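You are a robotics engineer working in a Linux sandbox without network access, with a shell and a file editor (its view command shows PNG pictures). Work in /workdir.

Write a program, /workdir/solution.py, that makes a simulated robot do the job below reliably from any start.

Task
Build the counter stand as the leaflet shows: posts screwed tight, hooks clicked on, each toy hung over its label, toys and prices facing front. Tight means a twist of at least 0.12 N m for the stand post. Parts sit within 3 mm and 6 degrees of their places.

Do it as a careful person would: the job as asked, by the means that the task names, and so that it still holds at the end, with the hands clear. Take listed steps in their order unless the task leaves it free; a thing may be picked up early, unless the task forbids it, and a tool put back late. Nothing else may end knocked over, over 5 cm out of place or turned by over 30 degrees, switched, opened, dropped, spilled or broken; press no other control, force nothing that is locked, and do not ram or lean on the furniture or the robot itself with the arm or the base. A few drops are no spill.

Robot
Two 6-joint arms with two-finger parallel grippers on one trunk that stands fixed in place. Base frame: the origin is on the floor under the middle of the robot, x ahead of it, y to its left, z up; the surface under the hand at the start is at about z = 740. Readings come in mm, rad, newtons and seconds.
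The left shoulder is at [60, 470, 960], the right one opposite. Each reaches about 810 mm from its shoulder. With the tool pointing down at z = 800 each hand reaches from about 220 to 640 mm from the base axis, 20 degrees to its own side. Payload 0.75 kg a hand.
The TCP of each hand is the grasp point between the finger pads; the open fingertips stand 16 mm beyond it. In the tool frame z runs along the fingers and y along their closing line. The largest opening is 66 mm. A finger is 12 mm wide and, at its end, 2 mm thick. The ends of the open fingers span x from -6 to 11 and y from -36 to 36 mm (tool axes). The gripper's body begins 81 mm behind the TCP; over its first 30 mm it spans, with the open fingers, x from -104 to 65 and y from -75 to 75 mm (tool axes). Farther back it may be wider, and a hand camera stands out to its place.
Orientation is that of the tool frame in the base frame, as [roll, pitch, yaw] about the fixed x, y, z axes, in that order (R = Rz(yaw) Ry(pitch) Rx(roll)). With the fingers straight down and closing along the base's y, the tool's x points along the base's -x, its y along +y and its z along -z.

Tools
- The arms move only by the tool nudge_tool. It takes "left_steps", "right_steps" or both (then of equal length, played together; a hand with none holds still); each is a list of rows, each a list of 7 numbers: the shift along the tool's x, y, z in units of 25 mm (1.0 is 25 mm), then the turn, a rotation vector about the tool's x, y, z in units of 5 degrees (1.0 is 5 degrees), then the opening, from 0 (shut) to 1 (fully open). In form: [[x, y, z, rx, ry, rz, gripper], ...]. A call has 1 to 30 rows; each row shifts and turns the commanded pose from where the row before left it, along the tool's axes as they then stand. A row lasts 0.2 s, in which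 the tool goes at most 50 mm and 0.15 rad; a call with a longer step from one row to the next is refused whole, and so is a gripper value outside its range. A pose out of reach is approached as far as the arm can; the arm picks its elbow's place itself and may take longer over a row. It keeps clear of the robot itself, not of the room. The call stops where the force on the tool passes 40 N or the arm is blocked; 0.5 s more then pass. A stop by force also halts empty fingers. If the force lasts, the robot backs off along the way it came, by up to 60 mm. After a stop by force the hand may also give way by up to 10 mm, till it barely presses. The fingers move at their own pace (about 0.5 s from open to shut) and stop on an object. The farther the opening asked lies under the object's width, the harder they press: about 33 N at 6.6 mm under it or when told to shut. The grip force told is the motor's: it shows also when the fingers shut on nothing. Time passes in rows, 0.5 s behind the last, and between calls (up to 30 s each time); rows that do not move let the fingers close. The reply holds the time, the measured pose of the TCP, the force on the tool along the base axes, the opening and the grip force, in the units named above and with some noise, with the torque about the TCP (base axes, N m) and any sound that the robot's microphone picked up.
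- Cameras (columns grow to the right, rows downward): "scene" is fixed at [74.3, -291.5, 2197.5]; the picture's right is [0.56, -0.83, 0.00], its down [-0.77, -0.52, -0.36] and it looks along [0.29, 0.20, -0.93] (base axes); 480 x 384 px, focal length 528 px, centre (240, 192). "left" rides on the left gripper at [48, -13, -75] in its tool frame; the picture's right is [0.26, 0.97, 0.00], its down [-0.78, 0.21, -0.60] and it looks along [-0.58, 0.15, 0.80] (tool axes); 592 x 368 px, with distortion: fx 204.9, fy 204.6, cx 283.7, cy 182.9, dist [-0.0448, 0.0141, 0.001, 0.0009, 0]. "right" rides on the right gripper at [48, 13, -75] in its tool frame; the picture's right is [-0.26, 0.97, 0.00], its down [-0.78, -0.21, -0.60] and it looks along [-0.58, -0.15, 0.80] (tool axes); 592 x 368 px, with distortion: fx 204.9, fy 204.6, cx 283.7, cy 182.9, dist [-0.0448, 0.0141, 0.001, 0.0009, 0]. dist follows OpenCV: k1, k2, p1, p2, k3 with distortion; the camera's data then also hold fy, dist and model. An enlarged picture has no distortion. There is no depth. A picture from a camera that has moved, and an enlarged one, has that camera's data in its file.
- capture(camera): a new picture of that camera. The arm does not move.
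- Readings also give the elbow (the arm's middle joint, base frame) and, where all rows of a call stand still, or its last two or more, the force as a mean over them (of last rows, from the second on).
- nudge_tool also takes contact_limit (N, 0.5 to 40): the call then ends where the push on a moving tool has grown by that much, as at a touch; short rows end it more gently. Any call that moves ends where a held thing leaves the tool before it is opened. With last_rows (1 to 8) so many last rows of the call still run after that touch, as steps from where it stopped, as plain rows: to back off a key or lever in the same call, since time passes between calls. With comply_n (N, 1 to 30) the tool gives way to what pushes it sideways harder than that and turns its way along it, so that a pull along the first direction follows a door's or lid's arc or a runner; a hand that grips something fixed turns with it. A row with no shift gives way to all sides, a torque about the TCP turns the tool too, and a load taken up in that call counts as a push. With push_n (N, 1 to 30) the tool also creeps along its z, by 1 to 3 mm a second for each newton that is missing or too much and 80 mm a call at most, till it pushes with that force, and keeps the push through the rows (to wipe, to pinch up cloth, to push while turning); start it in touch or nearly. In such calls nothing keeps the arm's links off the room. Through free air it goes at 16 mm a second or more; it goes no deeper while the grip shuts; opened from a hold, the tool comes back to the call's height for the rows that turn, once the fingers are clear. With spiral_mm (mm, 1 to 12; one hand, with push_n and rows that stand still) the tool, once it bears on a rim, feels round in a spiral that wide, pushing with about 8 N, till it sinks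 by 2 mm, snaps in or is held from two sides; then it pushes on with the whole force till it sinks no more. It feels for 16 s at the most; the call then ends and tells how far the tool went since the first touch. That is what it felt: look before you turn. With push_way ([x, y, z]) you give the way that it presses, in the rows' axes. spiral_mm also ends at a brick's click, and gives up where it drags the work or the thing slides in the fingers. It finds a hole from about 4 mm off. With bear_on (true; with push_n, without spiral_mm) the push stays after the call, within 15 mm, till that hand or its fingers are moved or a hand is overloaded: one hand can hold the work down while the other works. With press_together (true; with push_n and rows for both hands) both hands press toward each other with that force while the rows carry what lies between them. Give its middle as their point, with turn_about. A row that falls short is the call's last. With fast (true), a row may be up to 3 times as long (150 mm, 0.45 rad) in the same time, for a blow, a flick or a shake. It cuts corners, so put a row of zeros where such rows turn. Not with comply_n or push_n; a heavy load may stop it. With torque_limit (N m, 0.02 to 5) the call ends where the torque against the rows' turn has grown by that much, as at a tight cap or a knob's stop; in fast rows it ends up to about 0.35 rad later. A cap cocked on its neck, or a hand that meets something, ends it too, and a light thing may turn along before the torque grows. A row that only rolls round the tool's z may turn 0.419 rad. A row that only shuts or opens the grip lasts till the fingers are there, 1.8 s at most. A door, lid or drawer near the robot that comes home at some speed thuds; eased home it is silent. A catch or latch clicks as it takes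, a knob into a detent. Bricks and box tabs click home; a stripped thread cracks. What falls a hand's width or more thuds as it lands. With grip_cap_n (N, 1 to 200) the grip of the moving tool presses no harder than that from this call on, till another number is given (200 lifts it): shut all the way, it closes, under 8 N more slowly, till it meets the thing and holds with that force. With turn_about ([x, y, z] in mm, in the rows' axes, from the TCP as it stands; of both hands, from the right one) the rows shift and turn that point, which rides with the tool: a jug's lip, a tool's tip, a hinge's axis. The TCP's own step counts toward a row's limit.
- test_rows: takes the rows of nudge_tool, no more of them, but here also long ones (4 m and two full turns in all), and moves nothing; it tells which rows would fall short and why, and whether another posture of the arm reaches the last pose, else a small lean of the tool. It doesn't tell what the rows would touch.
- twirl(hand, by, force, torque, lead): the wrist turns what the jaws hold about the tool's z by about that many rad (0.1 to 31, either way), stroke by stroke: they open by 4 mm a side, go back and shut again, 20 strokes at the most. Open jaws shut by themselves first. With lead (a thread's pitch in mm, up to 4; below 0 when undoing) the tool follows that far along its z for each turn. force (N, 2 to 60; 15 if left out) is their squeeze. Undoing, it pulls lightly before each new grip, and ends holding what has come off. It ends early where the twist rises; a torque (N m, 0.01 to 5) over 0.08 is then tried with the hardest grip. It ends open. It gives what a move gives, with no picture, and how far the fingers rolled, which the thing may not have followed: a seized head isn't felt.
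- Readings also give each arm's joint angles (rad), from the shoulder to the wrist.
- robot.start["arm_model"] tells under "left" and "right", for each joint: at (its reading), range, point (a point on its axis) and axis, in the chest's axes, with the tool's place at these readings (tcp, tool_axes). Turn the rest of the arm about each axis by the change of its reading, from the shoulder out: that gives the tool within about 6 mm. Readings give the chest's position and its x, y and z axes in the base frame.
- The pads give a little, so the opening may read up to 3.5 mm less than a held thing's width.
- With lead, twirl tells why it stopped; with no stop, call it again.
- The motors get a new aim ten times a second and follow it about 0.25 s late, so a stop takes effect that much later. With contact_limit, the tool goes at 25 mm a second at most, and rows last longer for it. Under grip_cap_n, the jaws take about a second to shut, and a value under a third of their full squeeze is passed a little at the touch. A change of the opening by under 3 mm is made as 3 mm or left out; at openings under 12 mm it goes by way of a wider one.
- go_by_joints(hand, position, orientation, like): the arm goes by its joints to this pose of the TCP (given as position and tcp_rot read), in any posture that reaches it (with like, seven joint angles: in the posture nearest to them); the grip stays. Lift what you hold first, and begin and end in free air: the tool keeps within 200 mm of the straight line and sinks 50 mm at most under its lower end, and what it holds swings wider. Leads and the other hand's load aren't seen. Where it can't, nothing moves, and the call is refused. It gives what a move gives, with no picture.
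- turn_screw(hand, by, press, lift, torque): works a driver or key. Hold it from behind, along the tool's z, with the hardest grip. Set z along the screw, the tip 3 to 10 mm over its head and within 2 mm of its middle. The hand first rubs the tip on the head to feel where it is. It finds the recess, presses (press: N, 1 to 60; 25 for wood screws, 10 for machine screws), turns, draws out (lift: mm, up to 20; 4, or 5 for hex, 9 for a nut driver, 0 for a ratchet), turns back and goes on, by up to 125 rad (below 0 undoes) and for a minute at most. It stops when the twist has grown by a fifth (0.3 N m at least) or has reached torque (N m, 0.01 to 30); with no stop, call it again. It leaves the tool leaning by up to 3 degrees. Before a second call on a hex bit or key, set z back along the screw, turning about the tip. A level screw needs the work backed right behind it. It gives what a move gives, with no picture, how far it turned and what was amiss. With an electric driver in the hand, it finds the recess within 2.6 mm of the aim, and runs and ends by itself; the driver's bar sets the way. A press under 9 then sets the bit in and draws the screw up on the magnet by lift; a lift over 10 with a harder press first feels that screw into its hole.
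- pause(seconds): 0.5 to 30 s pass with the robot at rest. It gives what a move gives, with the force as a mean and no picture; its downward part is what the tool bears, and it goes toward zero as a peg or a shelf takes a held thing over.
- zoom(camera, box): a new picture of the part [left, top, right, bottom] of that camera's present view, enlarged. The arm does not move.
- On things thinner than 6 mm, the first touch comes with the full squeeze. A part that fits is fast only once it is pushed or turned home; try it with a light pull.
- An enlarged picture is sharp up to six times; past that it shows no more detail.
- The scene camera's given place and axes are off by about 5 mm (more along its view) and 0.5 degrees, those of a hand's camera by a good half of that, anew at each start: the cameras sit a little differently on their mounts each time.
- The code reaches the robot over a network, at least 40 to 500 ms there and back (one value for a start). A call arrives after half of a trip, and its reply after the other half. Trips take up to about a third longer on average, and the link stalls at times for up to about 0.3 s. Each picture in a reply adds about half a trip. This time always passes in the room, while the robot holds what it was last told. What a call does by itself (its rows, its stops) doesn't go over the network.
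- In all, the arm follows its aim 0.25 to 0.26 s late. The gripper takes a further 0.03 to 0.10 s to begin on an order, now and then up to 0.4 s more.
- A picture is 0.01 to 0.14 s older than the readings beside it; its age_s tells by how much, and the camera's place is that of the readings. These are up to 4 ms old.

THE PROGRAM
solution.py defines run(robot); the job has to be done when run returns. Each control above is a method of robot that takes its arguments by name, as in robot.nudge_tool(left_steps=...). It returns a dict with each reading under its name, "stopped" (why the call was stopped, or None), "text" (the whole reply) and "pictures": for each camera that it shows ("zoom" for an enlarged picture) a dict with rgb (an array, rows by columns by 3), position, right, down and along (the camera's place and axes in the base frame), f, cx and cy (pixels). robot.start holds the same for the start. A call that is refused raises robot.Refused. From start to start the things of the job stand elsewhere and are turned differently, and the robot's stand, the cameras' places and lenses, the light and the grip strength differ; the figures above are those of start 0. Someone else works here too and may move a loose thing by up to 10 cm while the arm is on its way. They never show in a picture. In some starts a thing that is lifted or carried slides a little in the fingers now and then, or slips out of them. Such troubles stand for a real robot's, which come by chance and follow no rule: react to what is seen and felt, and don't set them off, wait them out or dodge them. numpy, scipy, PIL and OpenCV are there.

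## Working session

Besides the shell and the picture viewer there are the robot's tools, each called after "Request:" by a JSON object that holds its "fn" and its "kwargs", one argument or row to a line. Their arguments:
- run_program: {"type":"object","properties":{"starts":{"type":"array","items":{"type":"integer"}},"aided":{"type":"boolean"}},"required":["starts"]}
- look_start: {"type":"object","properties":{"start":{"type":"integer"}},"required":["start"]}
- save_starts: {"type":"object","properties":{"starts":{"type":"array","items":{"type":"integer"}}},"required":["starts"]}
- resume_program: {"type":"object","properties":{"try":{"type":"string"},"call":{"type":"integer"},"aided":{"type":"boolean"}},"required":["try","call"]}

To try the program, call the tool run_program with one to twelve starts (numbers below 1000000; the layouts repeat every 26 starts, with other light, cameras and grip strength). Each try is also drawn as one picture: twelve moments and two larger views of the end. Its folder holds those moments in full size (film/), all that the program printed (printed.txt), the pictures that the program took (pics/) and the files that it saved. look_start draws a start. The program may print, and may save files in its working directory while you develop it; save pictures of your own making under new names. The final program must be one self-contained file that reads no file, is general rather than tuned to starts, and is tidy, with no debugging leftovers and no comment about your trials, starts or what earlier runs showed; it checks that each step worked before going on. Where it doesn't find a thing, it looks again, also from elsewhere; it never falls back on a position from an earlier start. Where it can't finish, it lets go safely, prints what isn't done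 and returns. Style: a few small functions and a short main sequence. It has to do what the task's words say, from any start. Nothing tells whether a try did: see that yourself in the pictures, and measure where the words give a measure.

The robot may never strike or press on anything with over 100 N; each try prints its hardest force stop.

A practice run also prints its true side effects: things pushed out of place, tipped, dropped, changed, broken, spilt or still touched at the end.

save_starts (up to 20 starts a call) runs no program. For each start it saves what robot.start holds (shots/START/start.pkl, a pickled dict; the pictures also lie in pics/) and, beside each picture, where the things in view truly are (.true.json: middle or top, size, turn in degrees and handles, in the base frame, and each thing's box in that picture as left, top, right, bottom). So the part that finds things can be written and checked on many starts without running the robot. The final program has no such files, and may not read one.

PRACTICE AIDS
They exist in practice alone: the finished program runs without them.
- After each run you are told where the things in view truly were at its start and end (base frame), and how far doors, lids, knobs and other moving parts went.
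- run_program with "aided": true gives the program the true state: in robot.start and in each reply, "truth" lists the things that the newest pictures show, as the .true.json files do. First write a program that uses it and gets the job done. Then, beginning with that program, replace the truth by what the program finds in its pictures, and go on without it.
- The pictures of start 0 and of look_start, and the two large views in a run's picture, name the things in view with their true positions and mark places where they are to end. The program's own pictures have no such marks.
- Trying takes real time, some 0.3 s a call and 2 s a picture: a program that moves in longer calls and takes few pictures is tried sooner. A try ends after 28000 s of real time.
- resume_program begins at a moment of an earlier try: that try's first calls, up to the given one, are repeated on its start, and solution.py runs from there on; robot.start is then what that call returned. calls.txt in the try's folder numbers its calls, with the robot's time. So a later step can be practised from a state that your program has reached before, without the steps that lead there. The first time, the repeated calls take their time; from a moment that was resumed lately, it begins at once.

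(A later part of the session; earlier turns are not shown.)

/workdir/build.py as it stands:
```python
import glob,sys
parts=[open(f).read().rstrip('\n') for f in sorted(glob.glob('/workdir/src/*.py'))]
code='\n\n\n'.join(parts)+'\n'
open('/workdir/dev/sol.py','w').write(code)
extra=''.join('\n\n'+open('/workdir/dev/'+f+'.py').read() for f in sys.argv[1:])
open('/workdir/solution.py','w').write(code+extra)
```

```bash
cd /workdir; ./lg 040_start38 'TOW|ASIDE|MISHAP|TEXT|DOWN|ASTRAY|BADBODY|INSTALL' 200 | head -50
```

```text
150 ASIDE toy card [538.29 271.1 753.48]
162 DOWN toy card 152 -10.3 45 [616 599 775.] [-0.35 0.92 0.18]
172 TOW [10, 8, 14, 10] -10.2 [544.18 56.18] -18
188 ASIDE bar [289.31 44.92 767.3]
197 DOWN bar 181 -12.0 39 [542 513 741.] [0 0 1.]
203 TOW [12] -4.2 [523.53 110.66] -27
215 TOW [12] -4.1 [517.88 120] -28
227 TOW [21, 23, 23, 25] inf [511.64 130.55] -29
227 MISHAP no hand gets at the base [21.4, 65.9]
229 TOW [21, 23, 23, 25] inf [511.5 130.57] -29
229 MISHAP no hand gets at the base [21.4, 65.9]
230 TOW [20, 16] -6.1 [511.47 130.63] -29
242 TOW [14] -4.2 [482.82 139.11] -26
254 TOW [23, 25, 25, 27] -5.5 [473.16 148.76] -26
271 ASTRAY [-0.83 1.15 0.84 0.8 0.7 1.82] [-0.74 1.15 0.84 0.82 0.71 1.81] ['t: 603.8', 'left_position: [621.8, 85.8, 764.8]', 'left_tcp_rot: [3.086, -0.773, 0.091]', 'left_wrist_force: [1.8, 12.1, 4.
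297 TOW [25, 25, 25, 27] -5.7 [458.37 133.14] -31
336 TOW [25, 29, 27, 29] -4.3 [438.87 107.9] -40
376 TOW [0, 4, 6, 8] -10.1 [450.46 73.83] -46
385 TEXT ['stopped in row 7 (left hand): the force on the tool passed its limit at 41 N (the readings are from after the stop); the commanded pose is now the measured one']
385 MISHAP stopped in row 7 (left hand): the force on the tool passed its limit at 41 N (the readings are from after the stop); the commanded pose is now the measured one [7.4, 65.9]
387 TEXT ['stopped in row 16 (left hand): the held thing left the tool; the commanded pose is now the measured one']
460 TOW [0, 4, 6, 8] -10.1 [451.37 73.94] -46
468 MISHAP the base is not where it was [25.0, 65.9]
536 TOW [25, 27, 1, 29] -4.2 [451.37 73.94] -46
542 MISHAP the base is not where it was [65.9, 25.0]
609 TOW [25, 27, 1, 29] -4.2 [451.37 73.94] -46
614 MISHAP the base is not where it was [65.9, 25.4]
708 INSTALL post 0 0
726 MISHAP the base is not where it was [19.1, 65.5]
783 INSTALL post 0 1
791 MISHAP the base is not where it was [19.1, 65.5]
848 INSTALL post 0 2
856 MISHAP the base is not where it was [19.1, 65.5]
914 INSTALL post 0 3
923 MISHAP the base is not where it was [19.1, 65.5]
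980 DOWN post 174 -14.5 45 [359 635 741.] [0 0 1.]
989 INSTALL post 1 0
1001 MISHAP the base is not where it was [19.1, 65.5]
1057 INSTALL post 1 1
1065 MISHAP the base is not where it was [19.1, 65.5]
1122 INSTALL post 1 2
1129 MISHAP the base is not where it was [18.7, 65.5]
1186 INSTALL post 1 3
1193 MISHAP the base is not where it was [18.7, 65.5]
1251 DOWN post 99 -14.6 45 [285 643 741.] [0 0 1.]
1260 INSTALL post 0 4
1276 MISHAP the base is not where it was [19.1, 65.5]
1332 INSTALL post 0 5
1340 MISHAP the base is not where it was [19.1, 65.5]
1399 INSTALL post 0 6
```

View /workdir/runs/040_start38/film.png

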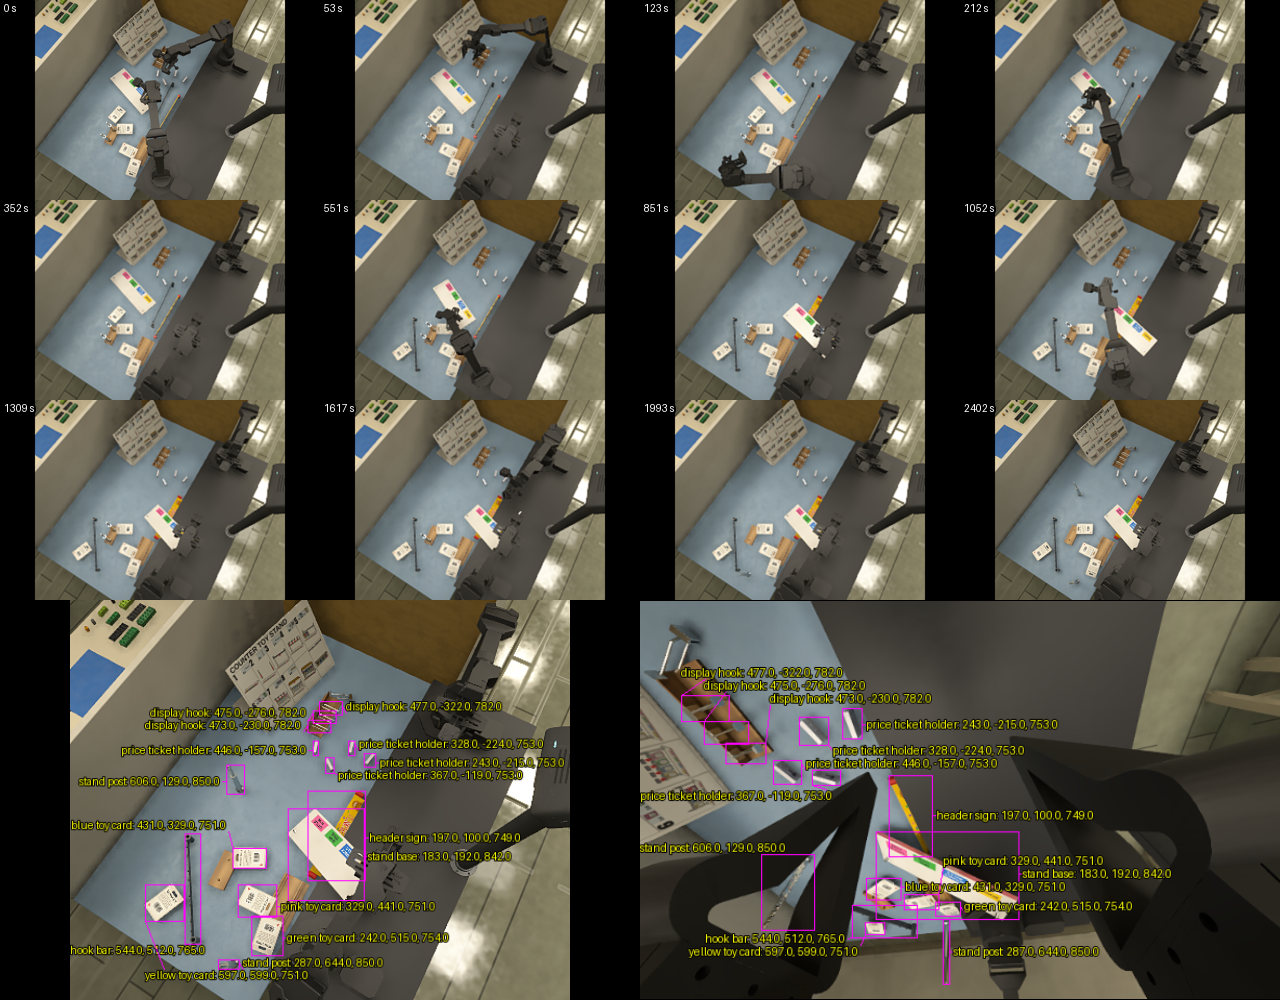

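```bash
cd /workdir && ./lg 040_start38 . 230 252 275; echo ....; ./lg 040_start38 . 230 374 390
```

```text
253 move l 6 2.3s tcp [350.4 273.1 811] miss [1.3 0.8 -2.2] dq [3.3 8 -4 0.8 -1 3.9] F [0.9 -1.1 -1.5] w 21.4
254 fit s_base ok 0.96 sur 6.5 inno [10.9 -3.4 0 0 -0.1 0.1] at [473.2 148.8 752.5]
254 TOW [23, 25, 25, 27] -5.5 [473.16 148.76] -26
257 move l 3 8.8s tcp [603.6 114.1 799.4] miss [-0.8 -0.7 2.4] dq [-1.5 -6.5 4.4 -1.5 -0.1 1.8] F [-0.8 0.9 0.9] w 25.4
258 fit l_base ok 0.92 sur 0.8 inno [1.7 -0.1 0.1 -0.1 0.1 -0.2] at [474.3 148.1 752.5]
259 move l 4 2.2s tcp [623.7 110.4 778.4] miss [-0.8 -1.3 0.7] dq [-2.6 -1.9 2.8 7.6 -1.6 -11.5] F [-0.4 -0.2 -0.2] w 25.4
260 move l 2 1.6s tcp [624.3 112.2 777.9] miss [-0.2 0.5 0.3] dq [1.2 -2 1.4 -8.5 0.1 1.5] F [-3.8 3.4 1.1] w 25.4
261 fit l_base ok 0.94 sur 0.6 inno [0.4 0 0.2 0 0.2 0] at [474.4 148.1 752.5]
262 move l 3 2.1s tcp [638 107.9 768.4] miss [0.7 -2.4 3.5] dq [-2.5 -1.7 -6.5 -0.6 2.5 5.8] F [-2.4 1.8 1.3] w 25.4
263 move l 2 1.6s tcp [638.5 108.2 767.8] miss [1.2 -2.1 2.9] dq [-0.9 -0.9 -5.2 1.6 -3.1 0.1] F [-0.4 -0.5 2.9] w 25.4
264 move l 2 1.6s tcp [638.6 108.2 767.9] miss [1.3 -2.1 3] dq [-0.2 -1.7 -3.9 0.1 -5.8 3.9] F [0.5 -1.1 1.2] w 25.4
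265 move l 2 1.6s tcp [638.7 108.4 767.9] miss [1.3 -1.9 3] dq [-0.4 -1.8 -2.4 6.5 -6.6 -5] F [1.4 -1 3.1] w 25.4
266 move l 2 1.6s tcp [638.5 108.7 767.8] miss [1.2 -1.6 2.9] dq [-0.3 -1.9 -3.4 1.6 -3.5 6] F [2.1 -0.8 2.9] w 25.4
268 move l 4 2.2s tcp [634.4 112.1 768] miss [16.3 17.7 3] dq [35.4 4.8 -12.1 17.7 -6.3 -2] F [11 -1.8 0.9] w 7.0
269 move l 6 2.8s tcp [633.1 111.4 767.9] miss [28.2 38.2 2.9] dq [69.3 -0.4 -2.4 18.2 -3.9 -5.8] F [11.3 3.5 1.3] w 7.0
270 move l 9 3.4s tcp [624.1 99.4 768.2] miss [33.8 46.6 3.3] dq [82.8 -3.7 0.8 12.4 5.1 -0.1] F [9.3 3.9 0.5] w 7.0
271 move l 10 3.8s tcp [620.9 82 768.1] miss [38 53 3.2] dq [90 -7.1 8 18.8 14.3 -9.5] F [1.8 12.1 4.3] w 7.4
271 ASTRAY [-0.83 1.15 0.84 0.8 0.7 1.82] [-0.74 1.15 0.84 0.82 0.71 1.81] ['t: 603.8', 'left_position: [621.8, 85.8, 764.8]', 'left_tcp_rot: [3.086, -0.773, 0.091]', 'left_wrist_force: [1.8, 12.1, 4.3]', 'left_moment: [-0.09, -0.
273 move l 6 2.2s tcp [578 74.1 787.9] miss [-4 2.2 -11.9] dq [-2.1 13.4 8.7 0.1 -0.9 -8.2] F [0.7 -1.1 -2.2] w 21.4
274 fit s_base FAIL 0.13 sur 12.5 inno [-0.2 12.3 -0.2 0 0 4.4] at [436.7 112.3 752.5]
275 fit r_base FAIL 0.28 sur 2.6 inno [5.2 2.8 3 0.3 0.1 0.7] at [436.7 112.3 752.5]
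....
375 move l 2 8.0s tcp [377.8 28.8 1012.6] miss [-1.6 1.3 0.2] dq [-0.5 -16.6 28.3 -4.5 -13.8 -9.3] F [-2.3 3.8 -1.1] w 65.9
376 fit l_base ok 0.96 sur 0.3 inno [-0.2 0.2 -0.3 -0.1 0 0] at [450.5 73.8 752.5]
376 CONFIRM base True [450.46 73.83 752.49]
376 TOW [0, 4, 6, 8] -10.1 [450.46 73.83] -46
378 move l 2 6.6s tcp [365.7 224.8 810.6] miss [1.3 0.2 -4.7] dq [3.5 16.3 -7.7 -2.9 -1.1 15] F [1.8 -0.9 -0.9] w 25.0
379 move l 2 1.6s tcp [366.1 226.1 813.1] miss [1.7 1.4 -2.4] dq [4.2 9.8 -6.4 3.5 3.4 3.5] F [0.8 -0.5 -0.9] w 25.0
380 fit l_base ok 0.88 sur 0.5 inno [0.5 0.9 -0.4 0 -0.1 -0.1] at [451.3 74 752.5]
381 move l 4 2.2s tcp [365.9 224.7 787.7] miss [0.3 -0.3 -0.7] dq [0.7 2.7 -1.9 -2.4 -0.5 7.9] F [-1.9 0.5 -0.1] w 25.0
382 fit l_base ok 0.87 sur 0.3 inno [0.3 -0.2 -0.1 -0.1 0 0] at [451.4 73.9 752.5]
383 move l 3 2.0s tcp [365.6 225.5 770.3] miss [0 0.6 -0.1] dq [-0.5 0.1 0.4 4.9 1 -0.4] F [-2 1.2 0] w 25.0
385 TEXT ['stopped in row 7 (left hand): the force on the tool passed its limit at 41 N (the readings are from after the stop); the commanded pose is now the measured one']
385 MISHAP stopped in row 7 (left hand): the force on the tool passed its limit at 41 N (the readings are from after the stop); the commanded pose is now the measured one [7.4, 65.9]
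387 TEXT ['stopped in row 16 (left hand): the held thing left the tool; the commanded pose is now the measured one']
388 fit s_base FAIL 0.01 sur 0.1 inno [1.3 0.5 0 0 0 0] at [451.4 73.9 752.5]
389 fit l_base FAIL 0.02 sur 0.1 inno [-1.3 -0.5 -0.3 0 0 0] at [451.4 73.9 752.5]
390 fit r_base FAIL 0.03 sur 0.1 inno [0.6 -0.6 -0.4 0 0 0.2] at [451.4 73.9 752.5]
```

```bash
cd /workdir && for s in 43 45 48 52; do echo == $s; ./lg 040_start$s 'TOW|ASIDE|MISHAP|TEXT|DOWN|ASTRAY|BADBODY|INSTALL post' 150 | head -48; done
```

```text
== 43
171 BADBODY display hook [593.0, -85.0, 750.0] hook [-2 0 -1.] tilt 90 1 dyaw -17
171 ASIDE header [314.38 63.48 769.25]
180 DOWN header 58 -11.0 37 [631 574 741.] [0 0 1.]
187 ASIDE bar [430.68 115.05 764.87]
195 MISHAP there is no room to put the bar down [3.5, 65.9]
198 ASIDE bar [31.01 252.85 1122.34]
198 MISHAP there is no room to put the bar down [3.5, 65.9]
199 DOWN bar 18 -6.8 24 [397 65 741.] [0 0 1.]
205 ASIDE toy card [334.23 335.68 755.98]
217 DOWN toy card 22 -3.5 45 [744 618 772.] [0.67 0.74 0.01]
227 ASIDE toy card [758.92 277.39 754.13]
241 DOWN toy card 38 0.4 16 [524 611 780.] [0 0.87 0.49]
249 ASIDE price holder [361.31 39.35 753.38]
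261 DOWN price holder 267 -9.2 31 [344 -44 741.] [0 0 1.]
267 ASIDE hook [596.99 -85.42 749.6]
267 MISHAP no hand gets at the hook [24.3, 65.9]
269 ASIDE hook [596.97 -85.43 749.6]
269 MISHAP no hand gets at the hook [24.3, 65.9]
270 TOW [4] -2.7 [539.44 124.06] 89
282 ASIDE bar [397.53 64.48 767.13]
294 MISHAP there is no room to put the bar down [3.5, 21.4]
296 ASIDE bar [30.55 246.71 1123.72]
296 DOWN bar 1 -0.8 8 [335 537 741.] [0 0 1.]
303 ASIDE hook [597.45 -85.96 749.93]
303 MISHAP no hand gets at the hook [17.6, 21.4]
306 ASIDE hook [597.45 -85.97 749.93]
306 MISHAP no hand gets at the hook [17.6, 21.4]
307 TOW [29, 27, 25, 27] -9.7 [538.86 124.22] 89
322 ASIDE hook [597.47 -85.91 749.93]
322 MISHAP no hand gets at the hook [21.4, 21.4]
324 ASIDE hook [597.46 -85.92 749.93]
324 MISHAP no hand gets at the hook [21.4, 21.4]
325 TOW [4, 8, 10, 8] -8.5 [581.76 122.14] 78
364 ASIDE hook [597.43 -85.95 749.66]
373 DOWN hook 289 -10.8 45 [417 -296 753.] [1 0.05 0]
379 TOW [6, 8, 10, 6] -8.9 [555.47 122.04] 70
415 TOW [8, 8, 6, 8] -9.2 [527.9 131.35] 62
431 TOW [25, 29, 27] -7.0 [491.37 162.45] 49
445 TOW [6, 4, 6, 8] -10.0 [522.39 144.01] 39
461 TOW [6, 8, 8, 10] -10.0 [507.77 186.63] 26
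476 TOW [6] -4.2 [486.77 232.08] 12
487 TOW [8] -4.2 [487.44 241.23] 10
501 TOW [25, 23, 27, 25] -7.7 [485.63 249.85] 7
541 TOW [6] -4.2 [491.25 221.05] 0
553 TOW [12] -4.2 [493.58 224.44] -1
564 TOW [21, 27, 27, 23] -8.4 [483.67 233.43] -3
603 TOW [25, 25, 25, 25] -8.2 [478.61 210.32] -9
642 TOW [23, 25, 21, 29] -7.9 [471.34 179.27] -18
== 45
156 TOW [27, 25, 29, 27] -8.8 [535.64 8.83] 87
172 ASIDE header [261.46 41.57 770.34]
182 DOWN header 174 -11.5 37 [590 599 741.] [0 0 1.]
189 ASIDE bar [398 -25.91 766.97]
200 DOWN bar 84 -6.6 23 [376 -423 741.] [0 0 1.]
206 ASIDE toy card [466.89 284.7 752.47]
217 DOWN toy card 154 -9.1 45 [765 402 776.] [0.34 0.91 0.23]
227 TOW [4] -3.8 [578.33 1.33] 76
241 TOW [4, 8, 6] -7.8 [577.73 1.76] 75
254 TOW [27, 25, 29, 27] -7.1 [560.85 17.54] 69
276 TOW [4, 6, 6, 6] -9.6 [603.69 -0.46] 57
314 TOW [10, 8, 4, 8] -9.2 [605.31 44.07] 50
331 TOW [6, 6, 10, 10] -8.8 [591.13 69.86] 42
368 TOW [10, 10, 10, 10] -9.5 [585.77 104.01] 33
385 TOW [12] -4.2 [542.78 137.57] 19
396 TOW [23, 25] inf [534.51 143.64] 17
396 MISHAP no hand gets at the base [21.1, 21.4]
398 TOW [23, 25] inf [534.35 143.6] 17
398 MISHAP no hand gets at the base [21.1, 21.4]
399 TOW [2, 4] -6.3 [534.42 143.64] 17
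433 TOW [4, 4] -6.3 [539.22 149.67] 16
468 TOW [0, 6] -6.3 [541.41 159.01] 13
505 TOW [30] -4.3 [544.44 161.7] 12
516 TOW [30] -4.3 [545.42 161.58] 12
527 TOW [30] -4.3 [545.86 161.33] 12
539 TOW [0] -4.3 [549.61 159.14] 13
551 TOW [0] -4.3 [549.57 159.15] 13
562 TOW [4] -4.3 [550.1 159.08] 13
573 TOW [4] -4.3 [550.14 160.18] 13
585 TOW [4] -4.3 [550.27 161.44] 12
597 TOW [4] -4.3 [550.68 161.98] 12
608 TOW [2] -4.3 [550.89 165.62] 11
619 TOW [2] -4.3 [551.06 166.01] 11
630 TOW [2] -4.3 [551.28 166.21] 11
641 TOW [2] -4.3 [551.42 166.61] 11
653 TOW [2] -4.3 [551.62 166.9] 11
664 TOW [2] -4.3 [551.75 167.42] 11
676 TOW [2] -4.3 [552.02 167.81] 11
687 TOW [2] -4.3 [552.14 168.17] 11
727 INSTALL post 0 0
896 INSTALL post 1 0
1345 TEXT ['heard: snap']
1407 TEXT ['heard: snap']
1476 TEXT ['heard: snap']
1500 DOWN hook 318 -12.7 45 [437 -488 773.] [-0.01 0.22 0.97]
1509 MISHAP the hook does not show in the fingers [65.8, 38.2]
1516 MISHAP the hook is not where it was [65.8, 38.2]
1599 TEXT ['heard: snap']
== 48
190 BADBODY pink toy card [535.0, 439.0, 751.0] toy card [-1 1 21.] tilt 90 0 dyaw 180
190 BADBODY price ticket holder [570.0, -125.0, 753.0] hook [-5 -72 27.] tilt 0 3 dyaw 122
190 ASIDE bar [434.43 49.22 766.98]
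201 DOWN bar 93 -13.2 45 [698 540 741.] [0 0 1.]
208 ASIDE toy card [390.63 45.1 754.33]
216 MISHAP the toy card is not where it was [17.6, 24.2]
218 ASIDE toy card [390.6 45.14 754.32]
252 DOWN toy card 69 -7.1 39 [751 617 770.] [0.31 0.92 -0.22]
282 ASIDE price holder [365.03 -64.85 753.8]
293 DOWN price holder 500 -14.6 45 [454 -456 741.] [0 0 1.]
300 ASIDE price holder [411.09 -234.83 752.77]
308 DOWN price holder 500 -14.6 45 [401 -322 741.] [0 0 1.]
316 TOW [7, 5, 3, 3] -9.7 [675.24 178.26] 175
334 ASTRAY [-0.82 0.72 1.51 0.12 0.67 -0.49] [-0.72 0.72 1.51 0.14 0.67 -0.49] ['t: 795.0', 'left_position: [469.0, 132.9, 770.7]', 'left_tcp_rot: [-3
360 TOW [3, 5, 1, 5] -9.8 [640.52 164.38] 177
371 MISHAP the left hand is held up [25.2, 24.1]
373 TOW [3, 5, 1, 5] -9.8 [640.43 164.36] 177
412 TOW [7, 7, 7, 7] -9.7 [588.92 150.01] 179
424 MISHAP the left hand is held up [25.2, 24.1]
427 TOW [7, 7, 7, 7] -9.7 [588.77 149.39] 179
466 TOW [3, 7, 7, 7] -9.1 [587.65 115.36] -172
506 TOW [7, 7, 5, 7] -8.7 [585.99 86.82] -165
527 TOW [5, 1, 3, 3] -9.7 [557.15 23.68] -155
543 TOW [7, 5, 7] -8.2 [499.89 -40.32] -154
556 TOW [7] -4.2 [487.01 -83.99] -147
567 TOW [26, 24, 24, 26] inf [486.43 -93.23] -145
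567 MISHAP no hand gets at the base [65.9, 21.3]
569 TOW [26, 24, 24, 26] inf [486.41 -93.17] -145
569 MISHAP no hand gets at the base [65.9, 21.3]
570 TOW [1, 5] -6.1 [486.43 -93.17] -145
583 TOW [1] -4.2 [465.24 -119.91] -145
594 TOW [26, 24, 22, 24] -5.7 [454.24 -127.27] -146
611 TOW [26, 24, 20, 20] -5.2 [427.76 -103.81] -138
649 TOW [20, 20, 20, 22] -6.8 [419.24 -82.71] -131
691 TOW [14] -2.9 [394.03 -49.41] -118
707 TOW [16] -3.0 [397.24 -43.87] -118
720 TOW [16] -3.0 [395.9 -44.59] -118
733 TOW [16] -3.1 [392.15 -46.84] -118
749 TOW [16] -3.2 [402.14 -27.32] -118
762 TOW [16, 16, 18] -7.0 [391.38 -48.03] -118
775 ASTRAY [-0.56 0.83 1.29 -0.08 0.76 0.12] [-0.66 0.83 1.29 -0.1 0.75 0.12] ['t: 1633.7', 'left_position: [502.8, 107.7, 771.3]', 'left_tcp_rot: [-3
777 TEXT ['stopped in row 3 (left hand): the held thing left the tool; the commanded pose is now the measured one']
777 MISHAP stopped in row 3 (left hand): the held thing left the tool; the commanded pose is now the measured one [21.3, 65.9]
801 TOW [16, 16, 18] -7.4 [390.96 -30.95] -114
815 ASTRAY [-0.54 0.76 1.43 -0.06 0.69 0.07] [-0.64 0.76 1.42 -0.09 0.68 0.07] ['t: 1697.1', 'left_position: [494.7, 133.7, 771.9]', 'left_tcp_rot: [-
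840 TOW [12, 14] -5.6 [390.94 -9.99] -111
877 TOW [12, 16] -5.5 [398.88 -9.01] -112
914 TOW [16] -3.5 [404.08 -8.09] -113
== 52
144 BADBODY price ticket holder [416.0, -282.0, 753.0] price holder [-1 0 -1.] tilt 0 9 dyaw 1
144 ASIDE bar [441.37 31.13 765.67]
154 DOWN bar 106 -13.8 45 [570 657 741.] [0 0 1.]
160 ASIDE hook [551 -108.63 749.67]
173 DOWN hook 500 -10.9 45 [396 -516 753.] [1 0.05 0]
183 TOW [29, 25, 25, 27] 0.6 [599.34 139.69] -90
195 TOW [29, 27, 29, 29] -5.9 [578.12 131.44] -96
209 TOW [2, 0, 28, 26] -8.6 [530.65 95.56] -109
221 ASTRAY [-0.63 0.89 1.25 0.62 0.73 1.95] [-0.53 0.89 1.25 0.64 0.73 1.94] ['t: 545.6', 'left_position: [610.8, 239.9, 769.3]', 'left_tcp_rot: [-3.0
222 ASTRAY [-0.66 0.83 1.37 0.67 0.69 1.86] [-0.56 0.83 1.37 0.69 0.7 1.85] ['t: 549.5', 'left_position: [584.9, 237.0, 769.3]', 'left_tcp_rot: [-3.08
248 TOW [30, 28, 28] -7.2 [510.27 83.11] -105
261 ASTRAY [-0.55 0.78 1.38 0.07 0.73 -0.11] [-0.45 0.79 1.38 0.09 0.73 -0.11] ['t: 613.5', 'left_position: [562.8, 239.6, 769.3]', 'left_tcp_rot: [3.
287 TOW [0, 2, 26] -7.5 [492.01 76.47] -101
299 ASTRAY [-0.61 0.8 1.35 0.24 0.8 2.44] [-0.52 0.8 1.35 0.26 0.79 2.44] ['t: 674.6', 'left_position: [556.1, 231.2, 769.3]', 'left_tcp_rot: [-3.089,
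325 TOW [2, 28] -5.5 [490.43 66.3] -101
362 TOW [0, 26] -5.5 [493.09 63.22] -102
399 TOW [0, 28] -5.6 [486.8 62.5] -100
436 TOW [2, 28] -5.6 [484.12 60.17] -100
476 TOW [0, 26] -5.5 [487.08 57.2] -101
512 TOW [0, 26] -5.6 [482.08 56.48] -100
548 TOW [30, 6] -5.6 [477 55.45] -98
560 TOW [0] -3.5 [483.96 48.83] -101
572 TOW [0] -3.5 [484.06 48.33] -101
584 TOW [0, 24] -5.4 [485.29 47.32] -101
598 TOW [0] -3.7 [477.03 47.8] -99
610 TOW [0] -3.7 [477.03 47.65] -99
621 TOW [0] -3.7 [477.14 47.27] -99
632 TOW [0] -3.6 [477.33 46.98] -99
644 TOW [0] -3.6 [477.22 46.85] -99
656 TOW [0] -3.6 [477.27 46.7] -99
667 TOW [0] -3.6 [477.37 46.63] -99
679 TOW [0] -3.6 [477.4 46.45] -99
691 TOW [30] -3.7 [477.56 45.99] -99
703 TOW [30] -3.7 [477.39 45.84] -99
714 TOW [30] -3.7 [477.32 45.64] -99
725 TOW [30] -3.7 [477.18 45.69] -99
738 TOW [30] -3.7 [476.97 45.41] -99
749 TOW [30] -3.7 [476.85 45.31] -99
763 TOW [30] -3.7 [476.74 45.17] -99
804 INSTALL post 0 0
935 INSTALL post 1 0
1249 TEXT ['heard: snap']
1296 TEXT ['heard: snap']
1372 MISHAP the left arm cannot follow a straight line here [2.5, 65.5]
1447 MISHAP the hook does not sit in its seat [66.0, 66.0]
1489 TEXT ['heard: snap']
1538 TEXT ['heard: snap']
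1545 MISHAP the toy card is not where it was [24.0, 65.8]
```

```bash
cd /workdir && sed -n '384,388p' runs/040_start38/calls.txt | cut -c1-1500; ./lg 040_start43 'TEXT|MISHAP' 150 640 900; cat dev/dbg.py | head -120
```

```text
384 773.0 s nudge_tool
385 774.9 s nudge_tool
386 775.7 s go_by_joints
387 779.4 s nudge_tool
388 779.5 s zoom
815 TEXT ['stopped in row 8 (left hand): the force on the tool passed its limit at 40 N (the readings are from after the stop); the commanded pose is 
815 MISHAP stopped in row 8 (left hand): the force on the tool passed its limit at 40 N (the readings are from after the stop); the commanded pose is 
817 TEXT ['stopped in row 11 (left hand): the held thing left the tool; the commanded pose is now the measured one']
893 MISHAP the base is not where it was [24.6, 65.9]
# ---- development harness (appended by build.py)
import traceback, pickle, os, time, sys, types, io
np.set_printoptions(precision=2, suppress=True, linewidth=220)
cv2.setNumThreads(1)
class Enough(BaseException): pass
class DBG: limit = 99999; on = False; n = 0; t = 0; name = ''; k = 0; log = None; world = None
def note(*a):
    if DBG.log is None: DBG.log = open('log.txt', 'w'); os.makedirs('fits', exist_ok=True)
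    print('[%d %.0fs c%.0f]' % (DBG.n, DBG.t, time.process_time()), *a, file=DBG.log, flush=True)
def draw(pic, items, screens=(), im=None):
    im = pic.rgb[:, :, ::-1].copy() if im is None else im
    for shape, T, col in items:
        P, _ = pic.outline(shape, T, screens, 300)
        for u in pic.project(apply(T, P)): cv2.circle(im, (int(u[0] * 8), int(u[1] * 8)), 6, col, -1, cv2.LINE_AA, 3)
    return im
def _wrap(cls, name):
    def deco(f):
        old = getattr(cls, name); setattr(cls, name, lambda *a, **k: f(old, *a, **k))
    return deco
@_wrap(World, 'call')
def _(old, self, control, **a):
    DBG.world = self
    r = old(self, control, **a); DBG.n += 1; DBG.t = r.get('t', DBG.t); DBG.reply = r
    if 'truth' in r: DBG.truth = r['truth']
    extra = [l for l in r['text'].split('\n') if not l.startswith(('t:', 'left_', 'right_', 'chest', 'left joints allow', 'right joints allow', 'stops so far'))]
    if DBG.n > DBG.limit: raise Enough
    if control != 'zoom' and extra: note('  TEXT', extra)
    return r
@_wrap(World, 'measure')
def _(old, self, camera, picture, body, *a, **k):
    DBG.name = camera.name[0] + '_' + body.name.replace(' ', '_'); before = body.middle; DBG.on = True
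    ok = old(self, camera, picture, body, *a, **k); f = DBG.fit; DBG.on = False
    note('  fit', DBG.name, 'ok' if ok else 'FAIL', 'share %.2f sur %.1f' % (f.share, f.surprise), 'inno', DBG.inno, 'at', body.middle.round(1))
    return ok
@_wrap(Picture, 'fit')
def _(old, self, shape, expected, cov, screens):
    f = DBG.fit = old(self, shape, expected, cov, screens); DBG.k += 1
    if not DBG.on: return f
    if DBG.log is None: note('')
    m = pose(shape.middle); DBG.inno = (twist_of(inv(expected @ m) @ f.pose @ m) / [1, 1, 1, DEG, DEG, DEG]).round(1)
    im = draw(self, [(shape, expected, (0, 0, 255)), (shape, f.pose, (0, 255, 0))], screens)
    cv2.putText(im, '%d %s %.2f %.0f' % (DBG.n, DBG.name, f.share, f.surprise), (3, 14), 0, .5, (0, 255, 255), 1)
    cv2.imwrite('fits/%04d_%s.jpg' % (DBG.n, DBG.name), im)
    if f.share < 0.6 or f.surprise > 20 or DBG.n < 260: dump(dict(data=dict(rgb=self.rgb, f=self.focal, cx=self.centre[0] + .5, cy=self.centre[1] + .5), shape=shape, expected=expected, cov=cov, screens=screens, fit=f), 'fits/%04d_%s.pkl' % (DBG.n, DBG.name))
    return f
@_wrap(Arm, 'follow')
def _(old, self, path, *a, **k):
    t = DBG.t; old(self, path, *a, **k)
    note('    move', self.side[0], len(path), '%.1fs' % (DBG.t - t), 'tcp', self.tool.pose[:3, 3].round(1), 'miss', (self.tool.pose - self.poses(self.goal)[6])[:3, 3].round(1), 'dq', ((self.joints - self.goal) * 1e3).round(1), 'F', self.force, 'w', self.width)
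    if abs(self.joints - self.goal).max() > .09: note('ASTRAY', self.goal, self.joints, [l for l in DBG.reply['text'].split('\n') if not l.startswith((self.other.side, 'chest'))], DBG.reply['stopped'])
def _named():
    G = globals(); out = {}
    for k, v in G.items():
        if isinstance(v, (Shape, type, types.FunctionType)) and (isinstance(v, Shape) or getattr(v, '__module__', None) == World.__module__): out[k] = v
        elif type(v).__name__ == 'Kind': out[k] = v
        elif isinstance(v, list) and v and isinstance(v[0], Shape): out.update({'%s#%d' % (k, i): x for i, x in enumerate(v)})
    return out
def dump(obj, f):
    ids = {id(v): k for k, v in _named().items()}
    if DBG.world is not None: ids[id(DBG.world.robot)] = '#robot'
    ids.pop(id(None), 0)
    class P(pickle.Pickler):
        def persistent_id(s, o): return ids.get(id(o))
    with open(f, 'wb') as h: P(h).dump(obj)
def undump(f, robot=None):
    names = _named(); names['#robot'] = robot
    class U(pickle.Unpickler):
        def persistent_load(s, k): return names.get(k)
    return U(open(f, 'rb')).load()
def checkpoint(world, tag):
    note('CHECKPOINT', tag); dump((world, DBG.n), 'state_%s.pkl' % tag)
def restore(robot, f):
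    world, DBG.n = undump(f, robot); DBG.world = world
    if robot:
        for a in world.arms: a.read(robot.start)
    return world
```

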